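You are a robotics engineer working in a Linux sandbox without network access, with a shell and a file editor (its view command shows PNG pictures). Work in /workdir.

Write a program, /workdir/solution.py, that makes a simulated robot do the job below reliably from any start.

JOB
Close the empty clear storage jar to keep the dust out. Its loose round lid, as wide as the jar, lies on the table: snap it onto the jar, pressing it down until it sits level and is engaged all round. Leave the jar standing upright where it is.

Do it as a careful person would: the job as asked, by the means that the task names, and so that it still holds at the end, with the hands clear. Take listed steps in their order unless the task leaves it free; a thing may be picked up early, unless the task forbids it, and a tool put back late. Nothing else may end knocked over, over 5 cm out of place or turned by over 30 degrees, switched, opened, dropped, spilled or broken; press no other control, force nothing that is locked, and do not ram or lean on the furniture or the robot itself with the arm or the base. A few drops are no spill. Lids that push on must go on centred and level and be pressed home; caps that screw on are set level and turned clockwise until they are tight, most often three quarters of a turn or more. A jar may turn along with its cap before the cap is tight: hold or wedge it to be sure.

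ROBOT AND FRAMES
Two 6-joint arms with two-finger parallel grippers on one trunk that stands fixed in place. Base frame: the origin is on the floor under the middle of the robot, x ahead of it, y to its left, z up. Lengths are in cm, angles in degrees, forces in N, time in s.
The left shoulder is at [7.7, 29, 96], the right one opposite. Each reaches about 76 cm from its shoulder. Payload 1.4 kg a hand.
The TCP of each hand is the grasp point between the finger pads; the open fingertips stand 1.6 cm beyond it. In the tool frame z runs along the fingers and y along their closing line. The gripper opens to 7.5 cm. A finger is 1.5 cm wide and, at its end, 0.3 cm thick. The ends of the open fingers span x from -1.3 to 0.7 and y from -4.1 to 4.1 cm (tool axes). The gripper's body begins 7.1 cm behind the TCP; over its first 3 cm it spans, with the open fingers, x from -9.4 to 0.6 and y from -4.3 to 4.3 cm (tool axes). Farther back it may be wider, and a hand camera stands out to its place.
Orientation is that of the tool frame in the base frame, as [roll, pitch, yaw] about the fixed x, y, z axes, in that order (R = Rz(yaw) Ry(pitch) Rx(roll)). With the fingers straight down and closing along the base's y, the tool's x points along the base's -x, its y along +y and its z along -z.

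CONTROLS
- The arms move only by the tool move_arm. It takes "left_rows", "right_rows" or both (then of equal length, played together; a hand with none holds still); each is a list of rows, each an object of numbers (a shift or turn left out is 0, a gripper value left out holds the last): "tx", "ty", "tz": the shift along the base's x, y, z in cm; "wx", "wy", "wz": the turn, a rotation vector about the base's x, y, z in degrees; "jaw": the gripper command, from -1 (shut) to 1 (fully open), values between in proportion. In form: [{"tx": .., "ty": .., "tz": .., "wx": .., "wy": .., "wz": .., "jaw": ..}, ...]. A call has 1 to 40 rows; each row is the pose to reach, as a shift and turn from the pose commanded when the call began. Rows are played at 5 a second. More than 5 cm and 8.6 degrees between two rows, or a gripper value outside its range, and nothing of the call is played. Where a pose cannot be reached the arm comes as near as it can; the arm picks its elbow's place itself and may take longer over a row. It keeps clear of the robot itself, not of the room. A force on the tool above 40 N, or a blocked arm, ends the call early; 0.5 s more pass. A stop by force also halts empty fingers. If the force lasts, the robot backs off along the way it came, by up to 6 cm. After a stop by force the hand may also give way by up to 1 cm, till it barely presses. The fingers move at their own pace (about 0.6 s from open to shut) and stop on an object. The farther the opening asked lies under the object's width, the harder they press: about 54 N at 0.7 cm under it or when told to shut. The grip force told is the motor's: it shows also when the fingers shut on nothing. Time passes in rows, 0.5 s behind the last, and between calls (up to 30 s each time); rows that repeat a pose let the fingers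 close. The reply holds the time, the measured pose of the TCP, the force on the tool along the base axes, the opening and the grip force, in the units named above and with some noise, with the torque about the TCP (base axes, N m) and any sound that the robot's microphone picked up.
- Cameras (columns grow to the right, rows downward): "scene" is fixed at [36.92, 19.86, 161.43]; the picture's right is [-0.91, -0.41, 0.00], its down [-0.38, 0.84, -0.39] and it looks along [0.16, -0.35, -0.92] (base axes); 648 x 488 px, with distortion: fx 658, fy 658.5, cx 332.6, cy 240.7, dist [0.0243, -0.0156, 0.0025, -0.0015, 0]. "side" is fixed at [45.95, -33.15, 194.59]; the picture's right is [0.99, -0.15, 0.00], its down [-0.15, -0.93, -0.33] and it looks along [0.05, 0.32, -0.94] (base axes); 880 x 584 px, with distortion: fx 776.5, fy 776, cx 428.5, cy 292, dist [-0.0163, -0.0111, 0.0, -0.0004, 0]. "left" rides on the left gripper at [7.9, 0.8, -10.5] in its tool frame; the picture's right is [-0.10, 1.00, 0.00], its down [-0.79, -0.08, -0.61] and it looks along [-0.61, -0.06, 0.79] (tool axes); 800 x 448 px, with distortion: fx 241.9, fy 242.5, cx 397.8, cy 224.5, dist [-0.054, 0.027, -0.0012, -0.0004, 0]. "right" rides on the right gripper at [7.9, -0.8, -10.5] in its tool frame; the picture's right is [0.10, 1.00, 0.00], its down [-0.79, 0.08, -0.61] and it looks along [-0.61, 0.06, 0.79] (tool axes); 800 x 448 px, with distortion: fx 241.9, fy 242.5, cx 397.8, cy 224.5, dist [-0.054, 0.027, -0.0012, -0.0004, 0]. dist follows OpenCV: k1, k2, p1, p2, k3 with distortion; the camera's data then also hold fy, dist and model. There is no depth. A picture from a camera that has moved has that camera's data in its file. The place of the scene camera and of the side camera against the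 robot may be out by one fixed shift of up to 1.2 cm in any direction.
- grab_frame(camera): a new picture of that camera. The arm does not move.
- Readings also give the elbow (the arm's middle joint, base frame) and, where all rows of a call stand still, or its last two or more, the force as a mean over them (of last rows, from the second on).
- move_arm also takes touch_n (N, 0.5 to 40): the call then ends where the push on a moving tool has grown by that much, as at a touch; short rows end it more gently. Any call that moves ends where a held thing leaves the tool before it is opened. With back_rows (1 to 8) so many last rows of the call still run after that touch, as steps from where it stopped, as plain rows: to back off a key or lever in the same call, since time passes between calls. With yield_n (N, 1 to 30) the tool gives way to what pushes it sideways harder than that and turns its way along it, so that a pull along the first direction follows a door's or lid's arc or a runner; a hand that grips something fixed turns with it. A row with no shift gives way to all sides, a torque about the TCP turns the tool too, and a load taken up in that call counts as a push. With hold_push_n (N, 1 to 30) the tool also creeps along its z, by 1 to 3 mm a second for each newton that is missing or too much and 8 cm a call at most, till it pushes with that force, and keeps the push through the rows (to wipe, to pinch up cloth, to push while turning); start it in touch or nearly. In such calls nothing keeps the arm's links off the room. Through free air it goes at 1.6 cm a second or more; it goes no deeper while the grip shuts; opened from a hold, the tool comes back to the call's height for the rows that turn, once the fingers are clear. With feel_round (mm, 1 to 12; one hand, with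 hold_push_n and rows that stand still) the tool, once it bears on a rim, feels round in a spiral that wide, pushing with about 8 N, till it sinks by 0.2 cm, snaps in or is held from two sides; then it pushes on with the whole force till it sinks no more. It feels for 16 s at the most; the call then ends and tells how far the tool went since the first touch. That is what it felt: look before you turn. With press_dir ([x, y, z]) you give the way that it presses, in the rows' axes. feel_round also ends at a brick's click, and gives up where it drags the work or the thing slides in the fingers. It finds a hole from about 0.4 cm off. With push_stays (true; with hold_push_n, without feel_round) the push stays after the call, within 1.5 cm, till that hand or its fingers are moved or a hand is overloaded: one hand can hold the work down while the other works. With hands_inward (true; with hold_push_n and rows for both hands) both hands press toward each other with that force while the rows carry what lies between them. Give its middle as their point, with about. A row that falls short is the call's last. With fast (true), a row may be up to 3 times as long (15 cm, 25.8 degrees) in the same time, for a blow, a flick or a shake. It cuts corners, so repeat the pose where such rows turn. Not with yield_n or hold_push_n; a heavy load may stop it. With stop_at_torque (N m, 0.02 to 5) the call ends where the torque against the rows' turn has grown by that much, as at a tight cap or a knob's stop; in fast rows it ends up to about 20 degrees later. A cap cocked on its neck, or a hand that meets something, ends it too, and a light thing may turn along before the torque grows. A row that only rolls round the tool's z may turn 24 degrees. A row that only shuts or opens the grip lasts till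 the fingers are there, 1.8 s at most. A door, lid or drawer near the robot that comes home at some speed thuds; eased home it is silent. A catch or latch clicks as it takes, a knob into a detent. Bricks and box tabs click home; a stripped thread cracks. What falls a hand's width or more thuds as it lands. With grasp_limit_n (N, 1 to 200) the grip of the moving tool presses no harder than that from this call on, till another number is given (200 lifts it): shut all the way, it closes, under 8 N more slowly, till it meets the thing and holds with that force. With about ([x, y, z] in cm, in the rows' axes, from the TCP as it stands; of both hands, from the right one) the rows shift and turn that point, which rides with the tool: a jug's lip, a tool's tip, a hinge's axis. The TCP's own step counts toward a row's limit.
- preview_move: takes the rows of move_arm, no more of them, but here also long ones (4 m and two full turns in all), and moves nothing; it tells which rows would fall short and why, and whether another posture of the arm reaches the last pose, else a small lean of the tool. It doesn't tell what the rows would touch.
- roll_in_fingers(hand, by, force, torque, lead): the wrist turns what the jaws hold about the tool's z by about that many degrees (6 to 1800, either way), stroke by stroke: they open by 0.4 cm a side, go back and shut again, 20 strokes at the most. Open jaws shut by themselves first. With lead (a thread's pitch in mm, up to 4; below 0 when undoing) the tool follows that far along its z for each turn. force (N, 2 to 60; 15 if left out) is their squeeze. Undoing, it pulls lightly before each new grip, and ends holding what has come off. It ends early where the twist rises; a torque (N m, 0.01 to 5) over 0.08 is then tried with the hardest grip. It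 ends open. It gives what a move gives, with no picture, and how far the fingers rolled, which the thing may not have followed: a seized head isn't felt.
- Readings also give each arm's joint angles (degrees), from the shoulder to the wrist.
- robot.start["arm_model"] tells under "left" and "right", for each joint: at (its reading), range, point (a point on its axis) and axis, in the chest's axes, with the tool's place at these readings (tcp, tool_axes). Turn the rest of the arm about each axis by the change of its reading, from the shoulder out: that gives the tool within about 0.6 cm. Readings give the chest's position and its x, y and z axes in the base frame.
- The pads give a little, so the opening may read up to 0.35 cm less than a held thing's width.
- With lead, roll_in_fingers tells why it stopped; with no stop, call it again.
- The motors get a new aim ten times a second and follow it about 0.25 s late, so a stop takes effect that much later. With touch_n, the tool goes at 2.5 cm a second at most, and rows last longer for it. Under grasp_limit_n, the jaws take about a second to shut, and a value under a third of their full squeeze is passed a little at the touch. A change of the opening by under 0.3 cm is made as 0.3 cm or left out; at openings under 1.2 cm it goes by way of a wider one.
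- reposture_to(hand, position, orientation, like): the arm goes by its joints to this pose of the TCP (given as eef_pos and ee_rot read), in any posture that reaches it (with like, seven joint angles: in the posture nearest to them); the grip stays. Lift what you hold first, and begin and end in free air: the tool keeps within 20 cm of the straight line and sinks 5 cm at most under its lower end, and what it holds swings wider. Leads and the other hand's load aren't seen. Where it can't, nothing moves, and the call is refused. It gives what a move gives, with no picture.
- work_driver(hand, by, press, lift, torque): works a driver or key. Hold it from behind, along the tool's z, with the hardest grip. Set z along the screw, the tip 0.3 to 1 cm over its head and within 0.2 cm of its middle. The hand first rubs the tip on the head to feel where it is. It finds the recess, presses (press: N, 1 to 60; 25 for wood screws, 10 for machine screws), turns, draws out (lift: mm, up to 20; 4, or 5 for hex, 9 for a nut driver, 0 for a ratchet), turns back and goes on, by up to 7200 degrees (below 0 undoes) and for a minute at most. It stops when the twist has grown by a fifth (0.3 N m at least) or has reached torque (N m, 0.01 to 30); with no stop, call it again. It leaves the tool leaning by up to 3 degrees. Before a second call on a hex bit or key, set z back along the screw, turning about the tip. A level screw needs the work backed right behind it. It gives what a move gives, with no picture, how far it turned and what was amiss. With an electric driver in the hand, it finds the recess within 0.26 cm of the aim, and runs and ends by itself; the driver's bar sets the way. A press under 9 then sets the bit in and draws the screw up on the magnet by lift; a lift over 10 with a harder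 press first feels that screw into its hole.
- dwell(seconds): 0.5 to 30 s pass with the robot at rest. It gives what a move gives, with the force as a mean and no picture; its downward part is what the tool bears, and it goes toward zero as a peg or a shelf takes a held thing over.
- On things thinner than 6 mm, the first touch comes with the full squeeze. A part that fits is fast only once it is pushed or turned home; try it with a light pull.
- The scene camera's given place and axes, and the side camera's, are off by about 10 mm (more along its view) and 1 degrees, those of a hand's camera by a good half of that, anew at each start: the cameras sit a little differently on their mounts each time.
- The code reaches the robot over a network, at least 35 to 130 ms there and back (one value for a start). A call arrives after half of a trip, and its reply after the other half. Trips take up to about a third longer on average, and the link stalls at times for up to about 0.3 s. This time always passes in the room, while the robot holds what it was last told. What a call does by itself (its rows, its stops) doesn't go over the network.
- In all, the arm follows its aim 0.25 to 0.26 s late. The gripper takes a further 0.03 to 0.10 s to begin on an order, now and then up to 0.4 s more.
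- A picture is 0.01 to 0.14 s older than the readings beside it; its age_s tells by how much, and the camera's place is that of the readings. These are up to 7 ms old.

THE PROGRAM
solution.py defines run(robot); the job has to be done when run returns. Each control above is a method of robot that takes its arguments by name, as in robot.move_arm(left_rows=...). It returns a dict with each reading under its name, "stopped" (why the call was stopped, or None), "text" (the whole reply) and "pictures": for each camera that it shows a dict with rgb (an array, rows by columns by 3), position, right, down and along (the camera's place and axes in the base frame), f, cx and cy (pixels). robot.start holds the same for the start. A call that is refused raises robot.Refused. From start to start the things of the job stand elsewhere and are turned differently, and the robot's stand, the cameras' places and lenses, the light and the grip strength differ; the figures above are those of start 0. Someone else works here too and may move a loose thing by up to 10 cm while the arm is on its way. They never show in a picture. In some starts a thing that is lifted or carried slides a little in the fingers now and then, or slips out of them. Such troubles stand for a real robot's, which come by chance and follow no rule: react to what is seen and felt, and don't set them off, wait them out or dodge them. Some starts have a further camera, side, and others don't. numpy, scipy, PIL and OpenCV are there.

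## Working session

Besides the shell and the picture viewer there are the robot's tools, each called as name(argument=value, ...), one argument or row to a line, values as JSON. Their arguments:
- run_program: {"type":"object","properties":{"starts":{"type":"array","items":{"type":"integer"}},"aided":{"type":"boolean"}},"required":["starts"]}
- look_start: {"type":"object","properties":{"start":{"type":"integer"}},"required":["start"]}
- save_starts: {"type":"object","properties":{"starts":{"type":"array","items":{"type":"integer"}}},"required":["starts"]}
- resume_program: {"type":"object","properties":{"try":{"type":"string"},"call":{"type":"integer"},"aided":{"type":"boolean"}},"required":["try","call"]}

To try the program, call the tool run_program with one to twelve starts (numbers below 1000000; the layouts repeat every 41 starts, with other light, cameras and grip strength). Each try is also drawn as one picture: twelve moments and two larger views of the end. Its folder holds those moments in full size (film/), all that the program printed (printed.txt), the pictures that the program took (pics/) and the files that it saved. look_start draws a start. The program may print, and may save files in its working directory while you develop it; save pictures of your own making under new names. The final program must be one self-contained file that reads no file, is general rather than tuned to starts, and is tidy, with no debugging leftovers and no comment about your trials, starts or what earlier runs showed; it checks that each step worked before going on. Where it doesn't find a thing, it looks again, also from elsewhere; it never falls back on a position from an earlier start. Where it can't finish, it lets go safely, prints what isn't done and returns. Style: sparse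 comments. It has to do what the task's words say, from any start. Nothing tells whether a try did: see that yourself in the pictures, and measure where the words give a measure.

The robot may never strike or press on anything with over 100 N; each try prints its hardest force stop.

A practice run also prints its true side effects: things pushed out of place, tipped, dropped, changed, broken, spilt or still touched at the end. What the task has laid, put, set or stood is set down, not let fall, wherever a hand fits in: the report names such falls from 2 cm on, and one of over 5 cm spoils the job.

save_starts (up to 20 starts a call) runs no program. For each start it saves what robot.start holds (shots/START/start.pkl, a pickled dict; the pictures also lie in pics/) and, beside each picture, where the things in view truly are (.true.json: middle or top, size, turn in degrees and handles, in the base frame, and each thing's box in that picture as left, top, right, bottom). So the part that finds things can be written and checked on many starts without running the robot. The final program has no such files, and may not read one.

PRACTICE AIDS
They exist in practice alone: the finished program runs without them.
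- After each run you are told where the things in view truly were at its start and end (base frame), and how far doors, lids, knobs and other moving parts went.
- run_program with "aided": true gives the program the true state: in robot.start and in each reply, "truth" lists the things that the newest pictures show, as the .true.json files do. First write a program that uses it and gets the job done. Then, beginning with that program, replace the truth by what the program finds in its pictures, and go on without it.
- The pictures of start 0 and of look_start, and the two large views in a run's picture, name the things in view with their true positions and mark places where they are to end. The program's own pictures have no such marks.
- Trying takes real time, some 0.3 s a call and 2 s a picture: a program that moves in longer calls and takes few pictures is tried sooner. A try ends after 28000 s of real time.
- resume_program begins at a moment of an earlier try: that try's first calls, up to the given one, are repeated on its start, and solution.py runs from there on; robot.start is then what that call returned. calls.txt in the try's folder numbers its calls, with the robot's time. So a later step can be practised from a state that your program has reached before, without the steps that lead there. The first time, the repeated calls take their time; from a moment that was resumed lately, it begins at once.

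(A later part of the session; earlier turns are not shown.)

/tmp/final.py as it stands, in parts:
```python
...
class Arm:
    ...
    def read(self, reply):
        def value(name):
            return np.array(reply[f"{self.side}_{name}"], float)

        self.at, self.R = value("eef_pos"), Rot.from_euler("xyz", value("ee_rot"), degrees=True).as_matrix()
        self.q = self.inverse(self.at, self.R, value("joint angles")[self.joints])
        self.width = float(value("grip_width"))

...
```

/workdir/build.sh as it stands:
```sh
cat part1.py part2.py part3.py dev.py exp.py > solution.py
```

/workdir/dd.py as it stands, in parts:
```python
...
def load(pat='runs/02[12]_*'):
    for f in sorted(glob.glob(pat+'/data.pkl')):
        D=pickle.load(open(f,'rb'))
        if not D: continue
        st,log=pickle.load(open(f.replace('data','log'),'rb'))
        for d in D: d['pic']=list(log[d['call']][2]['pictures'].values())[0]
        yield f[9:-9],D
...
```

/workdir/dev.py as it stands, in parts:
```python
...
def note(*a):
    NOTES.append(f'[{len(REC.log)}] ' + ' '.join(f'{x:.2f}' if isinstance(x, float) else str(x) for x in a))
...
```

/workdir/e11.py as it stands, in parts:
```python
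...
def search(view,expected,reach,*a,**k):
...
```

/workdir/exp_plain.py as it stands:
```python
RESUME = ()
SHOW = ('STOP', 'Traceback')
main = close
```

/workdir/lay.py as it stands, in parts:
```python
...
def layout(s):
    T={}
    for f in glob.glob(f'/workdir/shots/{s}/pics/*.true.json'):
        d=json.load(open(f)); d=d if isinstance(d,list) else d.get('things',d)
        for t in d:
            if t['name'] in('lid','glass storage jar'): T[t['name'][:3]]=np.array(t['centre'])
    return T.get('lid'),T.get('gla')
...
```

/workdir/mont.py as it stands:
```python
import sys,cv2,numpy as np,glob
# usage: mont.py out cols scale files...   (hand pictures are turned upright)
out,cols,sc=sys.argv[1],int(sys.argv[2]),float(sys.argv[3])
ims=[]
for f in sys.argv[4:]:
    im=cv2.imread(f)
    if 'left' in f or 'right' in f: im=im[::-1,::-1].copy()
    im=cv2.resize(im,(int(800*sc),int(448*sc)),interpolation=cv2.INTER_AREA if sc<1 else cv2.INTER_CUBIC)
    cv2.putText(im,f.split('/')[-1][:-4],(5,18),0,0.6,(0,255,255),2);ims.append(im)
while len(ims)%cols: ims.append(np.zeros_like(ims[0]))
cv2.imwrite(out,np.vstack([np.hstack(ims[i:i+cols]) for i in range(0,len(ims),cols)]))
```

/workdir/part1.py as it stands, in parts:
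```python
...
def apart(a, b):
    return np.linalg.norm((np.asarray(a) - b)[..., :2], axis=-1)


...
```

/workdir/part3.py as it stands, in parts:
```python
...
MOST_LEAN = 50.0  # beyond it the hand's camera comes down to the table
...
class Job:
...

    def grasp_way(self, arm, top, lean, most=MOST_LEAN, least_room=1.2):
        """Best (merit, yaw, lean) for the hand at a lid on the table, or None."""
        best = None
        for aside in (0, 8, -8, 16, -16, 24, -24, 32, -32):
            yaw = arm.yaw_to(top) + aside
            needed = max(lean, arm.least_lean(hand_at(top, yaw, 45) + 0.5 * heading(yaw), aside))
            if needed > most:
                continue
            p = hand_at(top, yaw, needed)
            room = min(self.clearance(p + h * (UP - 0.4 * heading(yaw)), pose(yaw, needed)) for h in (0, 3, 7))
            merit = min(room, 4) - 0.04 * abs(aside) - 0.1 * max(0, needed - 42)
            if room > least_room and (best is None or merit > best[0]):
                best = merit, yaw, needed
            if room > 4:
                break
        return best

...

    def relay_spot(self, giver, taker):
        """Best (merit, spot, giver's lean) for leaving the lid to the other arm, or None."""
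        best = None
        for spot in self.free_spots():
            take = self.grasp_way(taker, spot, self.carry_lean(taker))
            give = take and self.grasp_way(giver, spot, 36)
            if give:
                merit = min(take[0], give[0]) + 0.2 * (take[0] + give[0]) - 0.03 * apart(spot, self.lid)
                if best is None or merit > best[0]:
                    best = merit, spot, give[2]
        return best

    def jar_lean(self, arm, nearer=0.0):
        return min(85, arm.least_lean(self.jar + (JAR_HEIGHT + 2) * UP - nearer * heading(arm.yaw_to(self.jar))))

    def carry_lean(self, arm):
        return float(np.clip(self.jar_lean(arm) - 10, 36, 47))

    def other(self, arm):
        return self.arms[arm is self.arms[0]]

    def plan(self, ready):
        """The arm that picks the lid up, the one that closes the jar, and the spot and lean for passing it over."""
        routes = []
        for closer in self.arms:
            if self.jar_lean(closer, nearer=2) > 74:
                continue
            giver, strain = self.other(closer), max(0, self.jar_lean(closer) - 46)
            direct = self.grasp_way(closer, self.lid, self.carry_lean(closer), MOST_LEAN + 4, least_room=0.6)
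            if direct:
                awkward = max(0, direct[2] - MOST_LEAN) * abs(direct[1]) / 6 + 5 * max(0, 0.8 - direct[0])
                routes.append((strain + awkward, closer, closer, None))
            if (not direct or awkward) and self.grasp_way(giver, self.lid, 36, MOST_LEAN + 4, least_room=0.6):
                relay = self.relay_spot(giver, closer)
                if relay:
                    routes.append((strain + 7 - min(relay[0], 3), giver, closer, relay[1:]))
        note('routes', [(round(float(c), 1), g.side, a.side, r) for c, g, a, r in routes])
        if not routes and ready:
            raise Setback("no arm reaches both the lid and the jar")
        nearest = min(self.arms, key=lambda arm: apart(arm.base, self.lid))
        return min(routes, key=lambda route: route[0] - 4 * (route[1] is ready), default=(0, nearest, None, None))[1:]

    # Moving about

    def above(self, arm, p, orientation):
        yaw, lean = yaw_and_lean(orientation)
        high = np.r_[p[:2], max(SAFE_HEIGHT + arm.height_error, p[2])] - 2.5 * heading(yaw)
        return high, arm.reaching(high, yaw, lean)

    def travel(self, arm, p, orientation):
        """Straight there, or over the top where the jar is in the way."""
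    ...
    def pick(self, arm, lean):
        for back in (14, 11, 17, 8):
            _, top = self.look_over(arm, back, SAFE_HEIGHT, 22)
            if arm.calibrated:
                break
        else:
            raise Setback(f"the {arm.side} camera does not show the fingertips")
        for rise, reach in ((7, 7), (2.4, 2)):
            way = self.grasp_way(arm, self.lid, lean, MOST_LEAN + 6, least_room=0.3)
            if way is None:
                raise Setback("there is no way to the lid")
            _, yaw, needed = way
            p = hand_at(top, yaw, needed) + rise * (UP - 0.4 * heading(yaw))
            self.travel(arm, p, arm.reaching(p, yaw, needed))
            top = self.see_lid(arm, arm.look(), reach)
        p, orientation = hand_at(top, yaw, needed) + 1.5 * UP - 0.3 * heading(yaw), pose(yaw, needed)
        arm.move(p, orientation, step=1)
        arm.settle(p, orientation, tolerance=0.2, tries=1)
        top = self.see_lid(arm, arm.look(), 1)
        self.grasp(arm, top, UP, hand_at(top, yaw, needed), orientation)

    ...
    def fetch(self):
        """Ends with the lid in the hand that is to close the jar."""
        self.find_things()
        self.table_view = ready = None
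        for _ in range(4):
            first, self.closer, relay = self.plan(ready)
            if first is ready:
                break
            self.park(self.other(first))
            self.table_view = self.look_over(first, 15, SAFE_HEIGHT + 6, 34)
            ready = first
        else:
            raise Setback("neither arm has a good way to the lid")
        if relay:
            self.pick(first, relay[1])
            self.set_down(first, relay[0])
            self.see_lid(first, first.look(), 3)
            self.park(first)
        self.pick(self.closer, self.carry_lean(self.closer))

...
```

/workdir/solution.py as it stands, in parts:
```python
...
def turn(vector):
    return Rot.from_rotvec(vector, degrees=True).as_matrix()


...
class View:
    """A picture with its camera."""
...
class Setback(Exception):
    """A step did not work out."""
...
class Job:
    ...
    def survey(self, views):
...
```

View /workdir/runs/033_start3037/film.png

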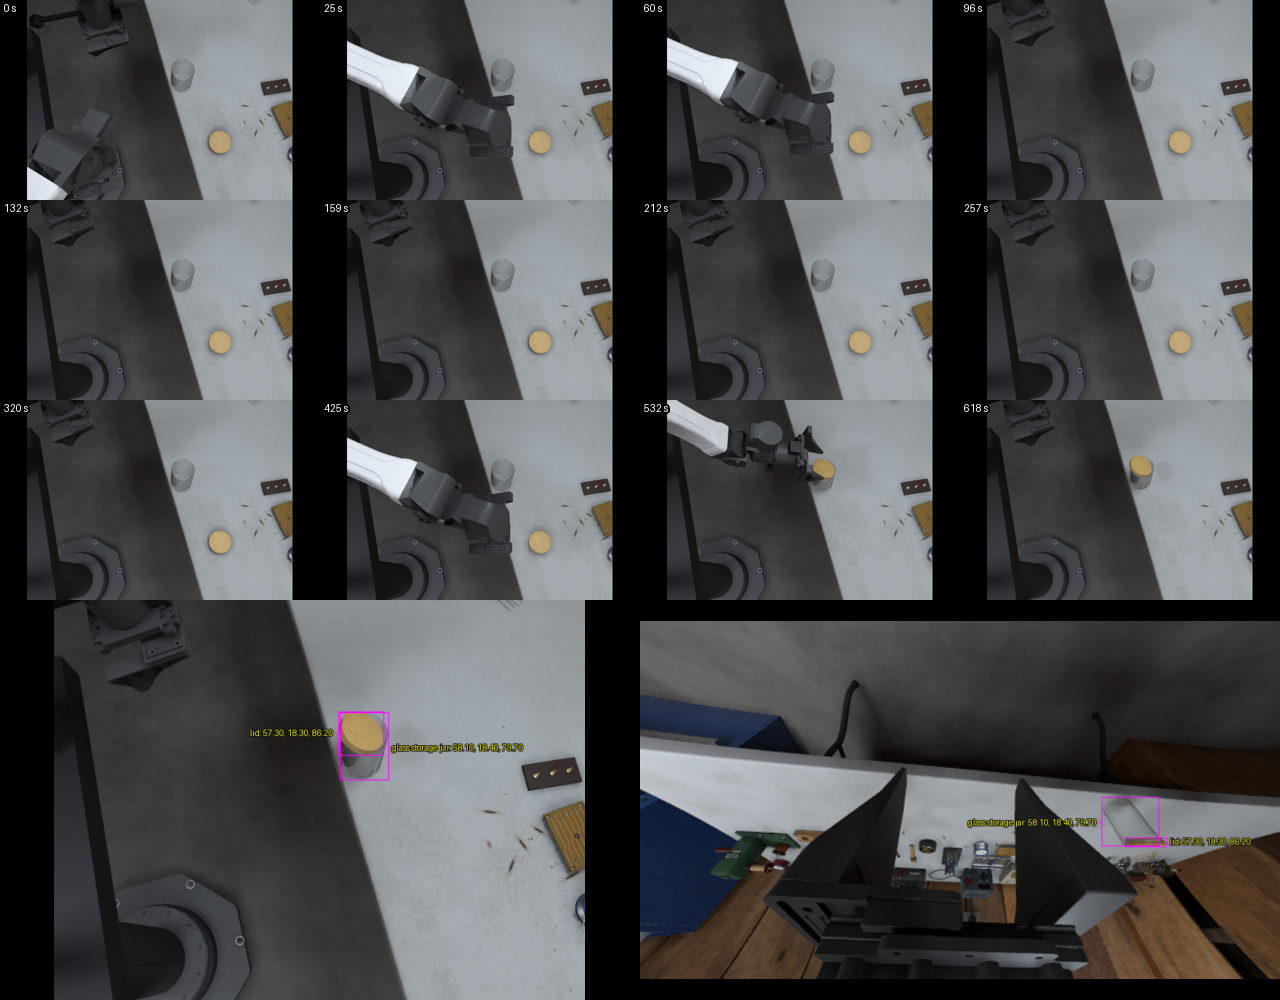

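```bash
cd /workdir && python3 - <<'EOF'
s=open('part3.py').read()
def rep(a,b):
    global s
    assert s.count(a)==1,(s.count(a),a)
    s=s.replace(a,b)
rep('''    def plan(self, ready):
        """The arm that picks the lid up, the one that closes the jar, and the spot and lean for passing it over."""''',
'''    def plan(self, ready, favour):
        """The arm that picks the lid up, the one that closes the jar, and the spot and lean for passing it over.
        Routes that begin with the arm that is ready at the lid count as cheaper by favour."""''')
rep("if (not direct or awkward) and self.grasp_way(giver","if (not direct or awkward or giver is ready) and self.grasp_way(giver")
rep('''        return min(routes, key=lambda route: route[0] - 4 * (route[1] is ready), default=(0, nearest, None, None))[1:]''',
'''        return min(routes, key=lambda route: route[0] - favour * (route[1] is ready), default=(0, nearest, None, None))[1:]''')
rep('''        for _ in range(4):
            first, self.closer, relay = self.plan(ready)''','''        for favour in (0, 3, 9, 30, 100):
            first, self.closer, relay = self.plan(ready, favour)''')
open('part3.py','w').write(s)
EOF
cp exp_plain.py exp.py; sh build.sh; ls shots | tr '\n' ' '; ls shots/5 shots/5/pics; cat t12.py | head -30
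```

```text
0 1 10 11 12 13 14 15 16 17 18 19 2 20 21 22 23 24 25 26 27 28 29 3 30 31 32 33 34 35 36 37 38 39 4 5 6 7 8 9 shots/5:
pics
start.pkl

shots/5/pics:
000_left.json
000_left.png
000_left.true.json
000_right.json
000_right.png
000_right.true.json
000_scene.json
000_scene.png
000_scene.true.json
000_side.json
000_side.png
000_side.true.json
import pickle,time,types,sys,numpy as np
import solution as S
from lay import layout
from multiprocessing import Pool
np.set_printoptions(precision=1,suppress=True,linewidth=200)
def one(s):
    out=[];S.note=lambda *a: out.append(a);t=time.time()
    r=types.SimpleNamespace(start=pickle.load(open(f'shots/{s}/start.pkl','rb')))
    J=S.Job(r);ok=J.survey([S.View(r.start['pictures'][n]) for n in J.fixed])
    if not ok: return f'{s} NOT FOUND {out}'
    lids=' '.join('%.2f z%.0f'%(a[2],a[1][2]) for a in out if a[0]=='   lid')
    try: a,rel=J.plan()
    except S.Setback as e: return f'{s} FAIL'
    l,j=layout(s)
    return f"{s} {lids} e{0 if l is None else S.apart(l,J.lid):.1f},{S.apart(j,J.jar):.1f} {[(c,sd[0],r and r[0][:2].round().tolist()) for c,sd,r in out[-1][1]]} {time.time()-t:.0f}s"
with Pool(2) as P: print('\n'.join(P.map(one,range(40))))
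```

```bash
cd /workdir && cat lay.py; cat > t13.py <<'EOF'
import pickle,time,types,sys,numpy as np,collections
import solution as S
from lay import layout
from multiprocessing import Pool
np.set_printoptions(precision=1,suppress=True,linewidth=200)
LID={2:(64,-10),}
def one(s):
    out=[];S.note=lambda *a: None;t=time.time()
    r=types.SimpleNamespace(start=pickle.load(open(f'shots/{s}/start.pkl','rb')))
    J=S.Job(r);l,j=layout(s)
    if l is None:
        J.survey([S.View(r.start['pictures'][n]) for n in J.fixed]);l=np.round((J.lid-[4,0,0])/5)*5+[4,0,0]
    rng=np.random.default_rng(s);c=collections.Counter()
    for k in range(6):
        ready=None;errs={a:rng.normal(0,1.6,3)*[1,1,0] for a in J.arms}
        for a in J.arms: a.skew=S.turn(rng.normal(0,[1.5,2.5,1.5]))
        e=rng.normal(0,2,3)*[1,1,0];n=0
        try:
            for favour in (0,3,9,30,100):
                J.lid=np.r_[l[:2],S.LID_TOP]+e;J.jar=np.r_[j[:2],S.TABLE]+e+rng.normal(0,0.8,3)*[1,1,0]
                first,closer,relay=J.plan(ready,favour)
                if first is ready: break
                ready=first;e=errs[first];n+=1
            else: raise S.Setback('osc')
            c[first.side[0]+closer.side[0]+(str(n) if n>1 else '')]+=1
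        except S.Setback as x: c['FAIL '+str(x)[:6]]+=1
    return f"{s} {l[:2]} {j[:2]} {dict(c)} {time.time()-t:.0f}s"
with Pool(2) as P: print('\n'.join(P.map(one,range(40))))
EOF
python3 t13.py
```

```text
import json,glob,pickle,numpy as np
def layout(s):
    T={}
    for f in glob.glob(f'/workdir/shots/{s}/pics/*.true.json'):
        d=json.load(open(f)); d=d if isinstance(d,list) else d.get('things',d)
        for t in d:
            if t['name'] in('lid','glass storage jar'): T[t['name'][:3]]=np.array(t['centre'])
    return T.get('lid'),T.get('gla')
if __name__=='__main__':
  for s in range(40):
    l,j=layout(s);d=lambda p,y:np.hypot(p[0]-6,p[1]-y)
    print(s,l if l is None else l[:2],j[:2],'jarR %.0f jarL %.0f'%(d(j,-30),d(j,30)),'' if l is None else 'lidR %.0f lidL %.0f sep %.1f'%(d(l,-30),d(l,30),np.hypot(*(l-j)[:2])))
0 [ 64. -15.] [61.3 12.6] {'rl': 5, 'rr': 1} 11s
1 [ 64. -10.] [67.9 15.3] {'rl': 6} 7s
2 [64. -5.] [58.4 13.3] {'ll': 2, 'll2': 1, 'rl': 1, 'rl3': 1, 'rl2': 1} 6s
3 [64. -5.] [58.  17.5] {'ll': 4, 'rl': 1, 'll2': 1} 4s
4 [ 59. -15.] [60.8  8.8] {'rr': 3, 'rl': 1, 'rr2': 1, 'lr2': 1} 9s
5 [59. -5.] [64.6 13.2] {'ll': 6} 4s
6 [ 64. -15.] [58.7 16.2] {'rl': 6} 8s
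7 [ 64. -10.] [57.5 11.2] {'rr': 4, 'rr2': 1, 'rl': 1} 7s
8 [ 64. -10.] [62.3 13.2] {'rr': 1, 'rl': 5} 7s
9 [ 64. -15.] [69.3 13.7] {'rl': 6} 7s
10 [ 59. -10.] [52.9 19.6] {'ll': 4, 'll2': 2} 6s
11 [ 64. -10.] [75.6 17.6] {'rl': 5, 'll2': 1} 7s
12 [ 69. -10.] [73.8 20.4] {'rl': 6} 7s
13 [ 69. -10.] [69.  19.5] {'FAIL no arm': 1, 'rl': 5} 6s
14 [ 64. -10.] [71.3 21.2] {'ll': 1, 'rl': 5} 6s
15 [ 69. -15.] [66.6 -5. ] {'rr': 6} 7s
16 [59. -5.] [72. 10.] {'ll': 5, 'll2': 1} 1s
17 [ 69. -15.] [69.1 -5.3] {'rr': 6} 7s
18 [64. -5.] [64.3 28.9] {'ll2': 3, 'rl2': 2, 'll': 1} 5s
19 [64. -5.] [68.3 15.5] {'ll2': 1, 'll': 2, 'rl': 1, 'rl2': 2} 6s
20 [ 69. -10.] [66.8 10.9] {'rl': 2, 'rr': 4} 6s
21 [ 59. -15.] [60.6 15.8] {'rl': 3, 'rl3': 2, 'll': 1} 9s
22 [ 64. -10.] [60.1 -0.3] {'rr': 6} 7s
23 [ 64. -15.] [73.1  3.9] {'rl': 6} 6s
24 [ 59. -15.] [66.  -5.3] {'rr': 6} 7s
25 [ 69. -10.] [73.1 20.4] {'rl': 6} 7s
26 [69. -5.] [68.6  7.6] {'rr': 3, 'rl': 2, 'FAIL no arm': 1} 7s
27 [ 69. -10.] [69.1 16. ] {'rl': 6} 6s
28 [ 69. -10.] [69.3 24.6] {'rl': 6} 8s
29 [ 64. -10.] [60.4 16. ] {'rl': 4, 'rl2': 2} 6s
30 [59. -5.] [53.9 13.5] {'ll': 2, 'rr': 3, 'll2': 1} 4s
31 [ 69. -15.] [73.1 -3.5] {'rr': 6} 7s
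32 [59. -5.] [67.8 24.6] {'ll': 6} 0s
33 [ 64. -10.] [75.1  6.1] {'rl': 5, 'rl3': 1} 7s
34 [ 64. -10.] [62.3 24.1] {'rl': 6} 6s
35 [ 64. -10.] [59.7 18.9] {'rl': 5, 'rl3': 1} 9s
36 [64. -5.] [73.  22.1] {'ll': 4, 'll2': 2} 3s
37 [ 64. -10.] [59.8 18.9] {'rl': 6} 7s
38 [ 69. -10.] [76.6 12.4] {'FAIL no arm': 2, 'rl': 4} 6s
39 [ 64. -10.] [68.6  3.6] {'rl': 6} 7s
```

```bash
cd /workdir && python3 - <<'EOF'
s=open('part3.py').read()
i=s.index('    def plan(self'); j=s.index('    # Moving about')
s=s[:i]+'''    def routes(self, ready, most):
        """Ways to do the job: cost, the arm that picks the lid up, the one that closes the jar, and any relay."""
        routes = []
        for closer in self.arms:
            if self.jar_lean(closer, nearer=2) > most + 20:
                continue
            giver, strain = self.other(closer), max(0, self.jar_lean(closer) - 46)
            direct = self.grasp_way(closer, self.lid, self.carry_lean(closer), most, least_room=0.6)
            if direct:
                awkward = max(0, direct[2] - MOST_LEAN) * abs(direct[1]) / 6 + 5 * max(0, 0.8 - direct[0])
                routes.append((strain + awkward, closer, closer, None))
            if (not direct or awkward or giver is ready) and self.grasp_way(giver, self.lid, 36, most, least_room=0.6):
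                relay = self.relay_spot(giver, closer)
                if relay:
                    routes.append((strain + 7 - min(relay[0], 3), giver, closer, relay[1:]))
        note('routes', [(round(float(c), 1), g.side, a.side, r) for c, g, a, r in routes])
        return routes

    def plan(self, ready, favour):
        """The cheapest route; those that begin with the arm that is ready at the lid count as cheaper by favour."""
        routes = self.routes(ready, MOST_LEAN + 4) or self.routes(ready, MOST_LEAN + 18)
        if routes:
            return min(routes, key=lambda route: route[0] - favour * (route[1] is ready))[1:]
        if ready:
            raise Setback("no arm reaches both the lid and the jar")
        return min(self.arms, key=lambda arm: apart(arm.base, self.lid)), None, None

'''+s[j:]
a="way = self.grasp_way(arm, self.lid, lean, MOST_LEAN + 6, least_room=0.3)"
assert a in s
s=s.replace(a,"way = self.grasp_way(arm, self.lid, lean, MOST_LEAN + 6 + 1.5 * rise, least_room=0.3)")
open('part3.py','w').write(s)
EOF
sh build.sh; sed -i 's/range(40))))/[12,13,20,25,26,27,28,31,38])))/; s/for k in range(6)/for k in range(20)/' t13.py; python3 t13.py; python3 - <<'EOF'
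import pickle,types,numpy as np,solution as S
r=types.SimpleNamespace(start=pickle.load(open('shots/26/start.pkl','rb')));J=S.Job(r);J.jar=np.array([68.6,7.6,74])
for x in range(68,76):
    for a in J.arms[:1]: print(x,J.grasp_way(a,np.array([x,-5,S.LID_TOP]),36,80,0.3),end=' ; ')
EOF
```

```text
12 [ 69. -10.] [73.8 20.4] {'rl': 19, 'rr': 1} 26s
13 [ 69. -10.] [69.  19.5] {'rr': 1, 'rl': 19} 25s
20 [ 69. -10.] [66.8 10.9] {'rl': 10, 'rr': 10} 26s
25 [ 69. -10.] [73.1 20.4] {'rl': 17, 'rr': 3} 24s
26 [69. -5.] [68.6  7.6] {'rr': 12, 'rl': 8} 28s
27 [ 69. -10.] [69.1 16. ] {'rl': 19, 'rr': 1} 25s
28 [ 69. -10.] [69.3 24.6] {'rl': 18, 'rr': 2} 26s
31 [ 69. -15.] [73.1 -3.5] {'rr': 20} 20s
38 [ 69. -10.] [76.6 12.4] {'rr': 3, 'rl': 17} 31s
68 (np.float64(3.6), np.float64(21.95415544032512), np.float64(46.0)) ; 69 (np.float64(3.3), np.float64(21.638200914654213), np.float64(49.0)) ; 70 (np.float64(3.0), np.float64(21.330792754105754), np.float64(52.0)) ; 71 (np.float64(2.7), np.float64(21.031605826886352), np.float64(55.0)) ; 72 (np.float64(2.4), np.float64(20.74033036607095), np.float64(58.0)) ; 73 (np.float64(2.0), np.float64(20.45667113524365), np.float64(62.0)) ; 74 (np.float64(1.5499999999999998), np.float64(20.1803466427262), np.float64(66.5)) ; 75 (np.float64(1.0), np.float64(19.91108840164475), np.float64(72.0)) ; 
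```

```bash
cd /workdir && python3 - <<'EOF'
s=open('part3.py').read()
def rep(a,b):
    global s
    assert s.count(a)==1,(s.count(a),a)
    s=s.replace(a,b)
rep("nearer=2) > most + 20:","nearer=2) > 74:")
rep("def relay_spot(self, giver, taker):","def relay_spot(self, giver, taker, most):")
rep("take = self.grasp_way(taker, spot, self.carry_lean(taker))","take = self.grasp_way(taker, spot, self.carry_lean(taker), most)")
rep("give = take and self.grasp_way(giver, spot, 36)","give = take and self.grasp_way(giver, spot, 36, most)")
rep("relay = self.relay_spot(giver, closer)","relay = self.relay_spot(giver, closer, most - 4)")
rep("def grasp_way(self, arm, top, lean, most=MOST_LEAN, least_room=1.2):","def grasp_way(self, arm, top, lean, most, least_room=1.2):")
open('part3.py','w').write(s)
EOF
sh build.sh; python3 t13.py
```

```text
12 [ 69. -10.] [73.8 20.4] {'rl': 20} 40s
13 [ 69. -10.] [69.  19.5] {'rl': 20} 35s
20 [ 69. -10.] [66.8 10.9] {'rl': 10, 'rr': 10} 35s
25 [ 69. -10.] [73.1 20.4] {'rl': 20} 41s
26 [69. -5.] [68.6  7.6] {'rr': 7, 'rl': 13} 39s
27 [ 69. -10.] [69.1 16. ] {'rl': 20} 36s
28 [ 69. -10.] [69.3 24.6] {'rl': 20} 40s
31 [ 69. -15.] [73.1 -3.5] {'rr': 18, 'rl': 1, 'FAIL no arm': 1} 28s
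38 [ 69. -10.] [76.6 12.4] {'rl': 19, 'FAIL no arm': 1} 40s
```

run_program(
  starts=[3037,4003,4008,4012,4013,4015,4023,4024,4030,4031,4043,4044],
)

```text
start 3037: the program ran to its end; ended at 195 s after 75 calls; force stops 0; side effects: none; picture: runs/034_start3037/film.png
truly, at the start (base frame, cm): glass storage jar middle [58.0, 17.5, 79.7], turned 5.0 degrees; lid middle [64.0, -5.0, 74.9], turned -90.0 degrees
truly, at the end (base frame, cm): glass storage jar middle [58.0, 17.5, 79.7], turned 5.0 degrees; lid middle [58.0, 17.5, 85.7], turned -71.0 degrees
truly, parts that move: temperature dial turns from 0 (shut) to 270 (open) degrees: 0 at the start, 0 to 0 on the way, 0 at the end
The lid is snapped on and sits level.

start 4003: the program ran to its end; ended at 360 s after 158 calls; force stops 0; side effects: none; picture: runs/034_start4003/film.png
truly, at the start (base frame, cm): glass storage jar middle [68.6, 7.6, 79.7], turned 154.0 degrees
truly, at the end (base frame, cm): glass storage jar middle [68.6, 7.6, 79.7], turned 154.0 degrees
truly, parts that move: temperature dial turns from 0 (shut) to 270 (open) degrees: 0 at the start, 0 to 0 on the way, 0 at the end
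Setback: the jar is not in sight.
Setback: the jar is not in sight.
Setback: the jar is not in sight.
Setback: the lid is not seen in the fingers.
The lid is snapped on and sits level.

start 4008: the program ran to its end; ended at 123 s after 55 calls; force stops 0; side effects: none; picture: runs/034_start4008/film.png
truly, at the start (base frame, cm): glass storage jar middle [73.1, -3.5, 79.7], turned 75.0 degrees
truly, at the end (base frame, cm): glass storage jar middle [73.1, -3.5, 79.7], turned 74.0 degrees
truly, parts that move: temperature dial turns from 0 (shut) to 270 (open) degrees: 0 at the start, 0 to 0 on the way, 0 at the end; meter range dial turns from 0 (shut) to 180 (open) degrees: 0 at the start, 0 to 0 on the way, 0 at the end
The lid is snapped on and sits level.

start 4012: the program ran to its end; ended at 161 s after 70 calls; force stops 0; side effects: none; picture: runs/034_start4012/film.png
truly, at the start (base frame, cm): glass storage jar middle [59.7, 18.9, 79.7], turned -20.0 degrees; lid middle [64.0, -10.0, 74.9], turned -90.0 degrees
truly, at the end (base frame, cm): glass storage jar middle [59.7, 18.9, 79.7], turned -20.0 degrees; lid middle [59.7, 18.9, 85.7], turned -63.0 degrees
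truly, parts that move: temperature dial turns from 0 (shut) to 270 (open) degrees: 0 at the start, 0 to 0 on the way, 0 at the end; volume shaft turns from 0 (shut) to 300 (open) degrees: 0 at the start, 0 to 0 on the way, 0 at the end
The lid is snapped on and sits level.

start 4013: the program ran to its end; ended at 128 s after 53 calls; force stops 0; side effects: none; picture: runs/034_start4013/film.png
truly, at the start (base frame, cm): glass storage jar middle [73.0, 22.1, 79.7], turned -84.0 degrees; lid middle [64.0, -5.0, 74.9], turned -90.0 degrees
truly, at the end (base frame, cm): glass storage jar middle [73.0, 22.1, 79.7], turned -84.0 degrees; lid middle [73.0, 22.1, 85.8], turned -67.0 degrees
truly, parts that move: temperature dial turns from 0 (shut) to 270 (open) degrees: 0 at the start, 0 to 0 on the way, 0 at the end; volume shaft turns from 0 (shut) to 300 (open) degrees: 0 at the start, 0 to 0 on the way, 0 at the end
The lid is snapped on and sits level.

start 4015: the program ran to its end; ended at 165 s after 71 calls; force stops 0; side effects: none; picture: runs/034_start4015/film.png
truly, at the start (base frame, cm): glass storage jar middle [76.6, 12.4, 79.7], turned -177.0 degrees; lid middle [69.0, -10.0, 74.9], turned -90.0 degrees
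truly, at the end (base frame, cm): glass storage jar middle [76.7, 12.4, 79.7], turned -177.0 degrees
truly, parts that move: temperature dial turns from 0 (shut) to 270 (open) degrees: 0 at the start, 0 to 0 on the way, 0 at the end; volume shaft turns from 0 (shut) to 300 (open) degrees: 0 at the start, 0 to 0 on the way, 0 at the end; meter range dial turns from 0 (shut) to 180 (open) degrees: 0 at the start, 0 to 0 on the way, 0 at the end
The lid is snapped on and sits level.

start 4023: the program ran to its end; ended at 111 s after 48 calls; force stops 0; side effects: none; picture: runs/034_start4023/film.png
truly, at the start (base frame, cm): glass storage jar middle [64.6, 13.2, 79.7], turned -55.0 degrees; lid middle [59.0, -5.0, 74.9], turned -90.0 degrees
truly, at the end (base frame, cm): glass storage jar middle [64.6, 13.2, 79.7], turned -54.0 degrees; lid middle [64.6, 13.2, 85.7], turned -71.0 degrees
truly, parts that move: meter range dial turns from 0 (shut) to 180 (open) degrees: 0 at the start, 0 to 0 on the way, 0 at the end
The lid is snapped on and sits level.

start 4024: the program ran to its end; ended at 168 s after 70 calls; force stops 0; side effects: none; picture: runs/034_start4024/film.png
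truly, at the start (base frame, cm): glass storage jar middle [58.7, 16.2, 79.7], turned 133.0 degrees; lid middle [64.0, -15.0, 74.9], turned -90.0 degrees
truly, at the end (base frame, cm): glass storage jar middle [58.7, 16.2, 79.7], turned 133.0 degrees; lid middle [58.6, 16.2, 85.8], turned -61.0 degrees
truly, parts that move: temperature dial turns from 0 (shut) to 270 (open) degrees: 0 at the start, 0 to 0 on the way, 0 at the end; volume shaft turns from 0 (shut) to 300 (open) degrees: 0 at the start, 0 to 0 on the way, 0 at the end
The lid is snapped on and sits level.

start 4030: the program ran to its end; ended at 179 s after 71 calls; force stops 0; side effects: none; picture: runs/034_start4030/film.png
truly, at the start (base frame, cm): glass storage jar middle [73.8, 20.4, 79.7], turned 86.0 degrees
truly, at the end (base frame, cm): glass storage jar middle [73.8, 20.4, 79.7], turned 86.0 degrees; lid middle [73.8, 20.4, 85.8], turned -61.0 degrees
truly, parts that move: temperature dial turns from 0 (shut) to 270 (open) degrees: 0 at the start, 0 to 0 on the way, 0 at the end; volume shaft turns from 0 (shut) to 300 (open) degrees: 0 at the start, 0 to 0 on the way, 0 at the end
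The lid is snapped on and sits level.

start 4031: the program ran to its end; ended at 180 s after 71 calls; force stops 0; side effects: none; picture: runs/034_start4031/film.png
truly, at the start (base frame, cm): glass storage jar middle [69.0, 19.5, 79.7], turned -162.0 degrees
truly, at the end (base frame, cm): glass storage jar middle [69.0, 19.5, 79.7], turned -162.0 degrees; lid middle [69.0, 19.5, 85.8], turned -63.0 degrees
truly, parts that move: temperature dial turns from 0 (shut) to 270 (open) degrees: 0 at the start, 0 to 0 on the way, 0 at the end
The lid is snapped on and sits level.

start 4043: the program ran to its end; ended at 174 s after 70 calls; force stops 0; side effects: none; picture: runs/034_start4043/film.png
truly, at the start (base frame, cm): glass storage jar middle [73.1, 20.4, 79.7], turned 0.0 degrees; lid middle [69.0, -10.0, 74.9], turned -90.0 degrees
truly, at the end (base frame, cm): glass storage jar middle [73.1, 20.4, 79.7], turned 0.0 degrees; lid middle [73.1, 20.4, 85.7], turned -56.0 degrees
truly, parts that move: temperature dial turns from 0 (shut) to 270 (open) degrees: 0 at the start, 0 to 0 on the way, 0 at the end; volume shaft turns from 0 (shut) to 300 (open) degrees: 0 at the start, 0 to 0 on the way, 0 at the end
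The lid is snapped on and sits level.

start 4044: the program ran to its end; ended at 238 s after 104 calls; force stops 0; side effects: none; picture: runs/034_start4044/film.png
truly, at the start (base frame, cm): glass storage jar middle [68.6, 7.6, 79.7], turned 154.0 degrees
truly, at the end (base frame, cm): glass storage jar middle [68.6, 7.6, 79.7], turned 154.0 degrees
truly, parts that move: temperature dial turns from 0 (shut) to 270 (open) degrees: 0 at the start, 0 to 0 on the way, 0 at the end; soldering station switch turns from 0 (shut) to 24 (open) degrees: -0 at the start, -0 to -0 on the way, -0 at the end
Setback: the lid has not gone into the mouth.
The lid is snapped on and sits level.
```

```bash
cd /workdir && for r in 4003 4044; do echo == $r; sed 's/np.float64//g; s/array//g' runs/034_start$r/notes.txt | grep -vE "   lid|   jar|set down" | cut -c1-125 | head -64; done
```

```text
== 4003
[2] survey [68.85 -6.9  75.78] [68.4   6.05 74.  ]
[2] routes [(18.0, 'right', 'right', None)]
[6] see_lid right [69.96 -5.89 75.6 ] [-0.05  0.04  1.  ] 0.82
[6] jar from lid [68.1   8.05 73.11] 0.74 [68.4   6.05 74.  ] None None
[6] routes [(21.0, 'right', 'right', None), (5.3, 'right', 'left', (([64.32, -4.  , 75.78]), (38.0)))]
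[8] calibrate right [ 0.23 -0.03  1.07] 1.41
[8] see_lid right [68.9  -4.42 74.87] [ 0.01 -0.01  1.  ] 0.85
[8] jar from lid [68.7   8.15 73.1 ] 0.59 [68.1   8.05 74.  ] None None
[10] see_lid right [68.9  -4.53 75.54] [ 0.01 -0.    1.  ] 0.94
[12] see_lid right [69.06 -4.39 75.78] [-0.01 -0.01  1.  ] 0.84
[15] see_lid right [68.94 -4.44 75.59] [-0.02 -0.    1.  ] 0.86
[16] at grasp [-0.   -0.04 -0.01] lean 50.00 skew [-1.69  2.6   1.19]
[17] width 6.88
[19] held [-0.09  0.04  0.52] [-0.76 -0.   -0.66] 0.73
[21] held [-0.23 -0.02  0.59] [-0.77 -0.   -0.64] 0.79
[26] see_lid right [64.15 -3.95 75.3 ] [0.02 0.01 1.  ] 0.86
[30] calibrate left [-0.7  -0.45  0.41] 1.78
[30] see_lid left [65.07 -4.32 74.33] [ 0.03 -0.    1.  ] 0.84
[30] jar from lid [70.1   8.05 73.12] 0.59 [68.7   8.15 74.  ] None None
[32] see_lid left [65.91 -4.77 75.84] [0. 0. 1.] 0.87
[34] see_lid left [65.93 -4.75 75.84] [-0.03  0.01  1.  ] 0.75
[37] see_lid left [65.32 -4.65 75.51] [-0.04  0.01  1.  ] 0.70
[38] at grasp [-0.02  0.04  0.02] lean 56.50 skew [-0.65  2.48  0.41]
[39] width 6.85
[41] held [-0.06 -0.04  0.8 ] [-0.88 -0.01 -0.48] 0.58
[44] held [-0.13 -0.01  0.93] [-0.88  0.01 -0.47] 0.53
[44] find_jar [69.6  14.35 72.93] 0.26 [69.6  14.35 84.43] 0.00
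[46] held [-0.1  -0.05  0.81] [-0.87 -0.   -0.5 ] 0.60
[46] find_jar [65.    9.35 72.93] 0.31 [68.35  8.2  84.43] 4.50
[48] held [-0.01 -0.    0.7 ] [-0.86 -0.01 -0.51] 0.60
[48] find_jar [67.4   8.15 72.93] 0.35 [68.24  7.87 84.43] 5.50
[50] held [-0.08 -0.02  1.22] [-0.87 -0.01 -0.5 ] 0.56
[50] find_jar [67.    8.45 72.93] 0.34 [67.87  8.12 84.43] 5.50
[50] SETBACK the jar is not in sight
[57] held [-0.06 -0.02  1.15] [-0.87  0.01 -0.49] 0.59
[57] find_jar [68.2   7.75 72.93] 0.32 [67.93  8.07 84.43] 6.40
[59] held [-0.05 -0.01  1.25] [-0.88  0.01 -0.48] 0.59
[59] find_jar [63.8   8.95 72.93] 0.32 [68.25  8.07 84.43] 5.50
[61] held [-0.1   0.01  1.17] [-0.86  0.01 -0.5 ] 0.50
[61] find_jar [67.    8.45 72.93] 0.36 [68.12  8.14 84.43] 5.50
[63] held [ 0.05 -0.    1.21] [-0.89 -0.   -0.46] 0.50
[63] find_jar [68.2   8.35 72.93] 0.28 [67.86  8.15 84.43] 5.20
[63] SETBACK the jar is not in sight
[70] held [-0.11 -0.01  1.19] [-0.87  0.01 -0.5 ] 0.55
[70] find_jar [69.2   7.45 72.93] 0.31 [67.98  8.   84.43] 6.60
[72] held [ 0.02 -0.02  1.19] [-0.88  0.01 -0.47] 0.59
[72] find_jar [64.9   9.15 72.93] 0.34 [68.38  8.06 84.43] 5.20
[74] held [-0.09 -0.05  1.22] [-0.87  0.01 -0.5 ] 0.60
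[74] find_jar [67.1   8.25 72.93] 0.37 [68.3   7.86 84.43] 6.60
[76] held [-0.12 -0.01  1.29] [-0.87 -0.   -0.49] 0.53
[76] find_jar [66.8   8.45 72.93] 0.25 [67.89  8.14 84.43] 5.60
[76] SETBACK the jar is not in sight
[82] held [0.1  0.   1.15] [-0.89  0.01 -0.45] 0.61
[92] survey [64.06 -6.14 75.78] [68.35  6.   74.  ]
[92] routes [(18.0, 'right', 'right', None), (10.9, 'left', 'left', None), (7.0, 'right', 'left', (([60.06, -6.  , 75.78]), 3
[94] see_lid right [64.73 -3.86 74.57] [-0.01  0.    1.  ] 0.87
[94] jar from lid [68.75  8.5  72.5 ] 0.73 [68.35  6.   74.  ] None None
[94] routes [(24.0, 'right', 'right', None), (1.5, 'left', 'left', None)]
[98] see_lid left [62.92 -3.18 72.97] [ 0.06 -0.03  1.  ] 0.88
[98] jar from lid [69.95  7.8  72.85] 0.70 [68.75  8.5  74.  ] None None
[98] routes [(26.5, 'right', 'right', None), (15.9, 'left', 'left', None)]
[100] see_lid left [65.86 -4.24 74.68] [-0.  0.  1.] 0.80
[100] jar from lid [70.05  8.2  72.8 ] 0.59 [69.95  7.8  74.  ] None None
[102] see_lid left [65.39 -4.55 75.61] [ 0.01 -0.    1.  ] 0.87
== 4044
[2] survey [68.21 -5.32 75.78] [67.85  7.5  74.  ]
[2] routes [(19.0, 'right', 'right', None), (5.7, 'right', 'left', (([64.21, -4.  , 75.78]), (37.5)))]
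[6] see_lid right [70.04 -5.23 75.52] [-0.03  0.02  1.  ] 0.87
[6] jar from lid [68.95  8.5  73.18] 0.72 [67.85  7.5  74.  ] None None
[6] routes [(24.5, 'right', 'right', None), (6.5, 'right', 'left', (([64.95, -4.  , 75.78]), (39.5)))]
[8] calibrate right [ 0.03 -0.31  0.69] 1.64
[8] see_lid right [69.14 -4.57 74.81] [0.   0.01 1.  ] 0.87
[8] jar from lid [68.35  8.4  73.08] 0.67 [68.95  8.5  74.  ] None None
[10] see_lid right [69.12 -4.38 75.61] [0.01 0.   1.  ] 0.95
[12] see_lid right [69.36 -4.35 75.91] [-0.02 -0.01  1.  ] 0.84
[14] see_lid right [68.97 -4.49 75.61] [0.01 0.01 1.  ] 0.79
[15] at grasp [-0.04 -0.   -0.15] lean 51.00 skew [-1.64  0.87  0.96]
[16] width 6.89
[18] held [-0.25  0.02  0.4 ] [-0.75 -0.   -0.66] 0.65
[20] held [-0.28 -0.03  0.49] [-0.76  0.   -0.65] 0.70
[25] see_lid right [65.07 -4.03 75.71] [-0. -0.  1.] 0.85
[29] calibrate left [-0.14  0.14  0.27] 0.50
[29] see_lid left [65.51 -4.47 74.36] [ 0.02 -0.02  1.  ] 0.88
[29] jar from lid [69.85  8.   73.05] 0.61 [68.35  8.4  74.  ] None None
[31] see_lid left [66.17 -5.15 75.7 ] [0.   0.02 1.  ] 0.90
[33] see_lid left [66.25 -4.94 75.8 ] [-0.03  0.02  1.  ] 0.81
[36] see_lid left [65.63 -4.78 75.25] [ 0.02 -0.01  1.  ] 0.82
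[37] at grasp [-0.11 -0.03 -0.1 ] lean 58.00 skew [-0.34 -0.82  1.04]
[38] width 6.86
[40] held [-0.16 -0.03  0.41] [-0.87  0.   -0.5 ] 0.66
[43] held [-0.33 -0.04  0.7 ] [-0.87  0.01 -0.5 ] 0.59
[43] find_jar [69.95  7.4  73.88] 0.43 [69.86  7.62 85.38] 6.80
[45] held [-0.26  0.02  0.48] [-0.85  0.   -0.52] 0.66
[45] find_jar [68.05  8.2  73.88] 0.49 [70.03  7.61 85.38] 6.60
[47] held [-0.28 -0.03  0.51] [-0.86  0.   -0.51] 0.64
[47] see_jar [69.57  7.36 85.38] 6.00
[47] veer -1.19
[49] held [-0.31 -0.01  0.59] [-0.86  0.01 -0.51] 0.66
[49] see_jar [69.78  7.37 85.38] 3.20
[54] held [-0.24 -0.03  0.58] [-0.87  0.01 -0.49] 0.55
[54] see_jar [70.1   7.17 85.38] 3.70
[58] held [-0.49 -0.02  0.44] [-0.77  0.01 -0.63] 0.71
[58] see_jar [69.86  7.15 85.38] 3.00
[62] held [-0.34 -0.    0.57] [-0.85  0.01 -0.52] 0.63
[62] see_jar [69.66  7.3  85.38] 5.20
[66] held [-0.24 -0.05  0.64] [-0.87  0.   -0.49] 0.67
[66] see_jar [70.02  7.19 85.38] 3.60
[66] before release 0.39 3.60
[66] SETBACK the lid has not gone into the mouth
[73] held [-0.39 -0.02  0.64] [-0.86  0.01 -0.52] 0.65
[73] find_jar [70.96  6.9  73.88] 0.37 [69.62  7.41 85.38] 6.70
[75] held [-0.39 -0.04  0.62] [-0.85  0.01 -0.53] 0.74
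[75] find_jar [67.76  8.   73.88] 0.46 [69.75  7.35 85.38] 6.20
[77] held [-0.25 -0.04  0.45] [-0.85  0.   -0.52] 0.66
[77] see_jar [69.57  7.51 85.38] 5.90
[77] veer 0.28
[79] held [-0.19 -0.04  0.48] [-0.87  0.   -0.5 ] 0.67
[79] see_jar [69.72  7.51 85.38] 3.90
[84] held [-0.24 -0.02  0.49] [-0.86  0.01 -0.51] 0.66
[84] see_jar [69.85  7.33 85.38] 3.40
[87] held [-0.2  -0.02  0.44] [-0.86 -0.01 -0.51] 0.68
[87] see_jar [69.92  7.26 85.38] 3.00
[91] held [-0.27 -0.03  0.49] [-0.85  0.   -0.52] 0.67
[91] see_jar [70.05  7.42 85.38] 3.00
[91] before release 0.13 3.00
[95] inspect [-0.35 -0.    0.04] [-4.22  3.99] 0.90
[95] centring [-0.15  0.09 -1.1 ] 9.80
[98] press [-0.06 -0.04  0.68] 14
[99] HEARD snap
```

```bash
cd /workdir && cat > e22.py <<'EOF'
import sys,glob,re,numpy as np
rows=[]
for d in sorted(sum((glob.glob(f'runs/{p}*') for p in sys.argv[1:]),[])):
    L=open(d+'/notes.txt').read().split('\n')
    i=next((k for k,l in enumerate(L) if '] find_jar' in l),None)
    if i is None: continue
    g=[l for l in L[:i] if 'at grasp' in l];lean=float(re.search(r'lean (\S+)',g[-1])[1])
    j=next((k for k,l in enumerate(L) if k>i and ('inspect' in l or 'SETBACK' in l)),len(L))
    sh=[float(l.split()[-1]) for l in L[i-1:j] if '] held' in l]
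    sc=[float(re.search(r'\] (\S+) \[',l[8:])[1]) for l in L[i:j] if '] find_jar' in l]
    br=[l.split()[3] for l in L if 'before release' in l]
    side=[l.split()[2] for l in L[:i] if 'see_lid' in l][-1]
    rows.append((lean,f"{lean:.0f} L{int(d.split('start')[1])%41} {'relay' if len(g)>1 else side[0]} sh{min(sh):.2f} sc{sc[0]:.2f} {br[:1]}"))
rows.sort();print(len(rows));print(' | '.join(r[1] for r in rows[-42:]));print(' | '.join(r[1] for r in rows[:-42:4]))
EOF
python3 e22.py 028 029 030 031 032 033 034; P=runs/034_start4003/pics; ls $P | grep left.png | sed -n '6,9p'
```

```text
80
46 L28 relay sh0.79 sc0.84 [] | 46 L27 relay sh0.86 sc0.70 [] | 46 L13 relay sh0.67 sc0.75 ['0.14'] | 46 L8 relay sh0.79 sc0.63 [] | 47 L16 relay sh0.81 sc0.59 [] | 47 L31 r sh0.80 sc0.67 ['0.04'] | 47 L31 r sh0.81 sc0.67 [] | 47 L33 relay sh0.83 sc0.52 [] | 47 L33 relay sh0.84 sc0.56 [] | 47 L33 relay sh0.87 sc0.48 ['0.45'] | 47 L34 relay sh0.80 sc0.72 [] | 47 L39 relay sh0.81 sc0.57 [] | 48 L10 l sh0.79 sc0.74 [] | 48 L38 relay sh0.82 sc0.69 ['0.14'] | 48 L13 relay sh0.74 sc0.76 [] | 48 L19 l sh0.85 sc0.71 [] | 48 L27 relay sh0.82 sc0.67 [] | 48 L19 l sh0.71 sc0.57 [] | 48 L2 l sh0.66 sc0.68 ['0.18'] | 48 L34 relay sh0.73 sc0.72 [] | 48 L36 l sh0.77 sc0.76 [] | 48 L36 l sh0.84 sc0.74 ['0.18'] | 49 L20 relay sh0.81 sc0.51 [] | 49 L36 l sh0.79 sc0.71 ['0.20'] | 50 L23 relay sh0.76 sc0.58 [] | 50 L38 relay sh0.76 sc0.68 [] | 50 L39 relay sh0.72 sc0.60 [] | 50 L1 relay sh0.73 sc0.69 ['0.19'] | 50 L1 relay sh0.74 sc0.64 [] | 50 L11 relay sh0.76 sc0.71 [] | 50 L18 l sh0.72 sc0.82 [] | 50 L20 relay sh0.80 sc0.63 [] | 50 L3 l sh0.76 sc0.68 [] | 50 L34 relay sh0.74 sc0.71 ['0.09'] | 50 L39 relay sh0.79 sc0.48 ['0.65'] | 50 L23 relay sh0.74 sc0.54 [] | 50 L3 l sh0.59 sc0.66 ['0.68'] | 50 L38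 relay sh0.65 sc0.60 ['0.15'] | 53 L26 relay sh0.68 sc0.62 [] | 53 L26 relay sh0.81 sc0.63 [] | 56 L26 relay sh0.53 sc0.26 ['0.07'] | 58 L26 relay sh0.55 sc0.43 ['0.39']
36 L24 r sh0.85 sc0.63 [] | 37 L21 relay sh0.75 sc0.70 [] | 38 L2 r sh0.73 sc0.78 [] | 38 L0 relay sh0.79 sc0.65 ['0.21'] | 40 L5 l sh0.92 sc0.59 ['0.12'] | 41 L12 relay sh0.82 sc0.75 [] | 42 L18 relay sh0.72 sc0.76 [] | 44 L3 relay sh0.82 sc0.81 ['0.06'] | 44 L25 relay sh0.83 sc0.79 ['0.08'] | 45 L17 relay sh0.77 sc0.64 []
055_left.png
060_left.png
062_left.png
065_left.png
```

```bash
cd /workdir && P=runs/034_start4003/pics; python3 mont.py m.png 2 0.8 $P/050_left.png $P/055_left.png $P/060_left.png $P/062_left.png 2>/dev/null || ls $P | grep left.png | head -9
```

```text
(no output)
```

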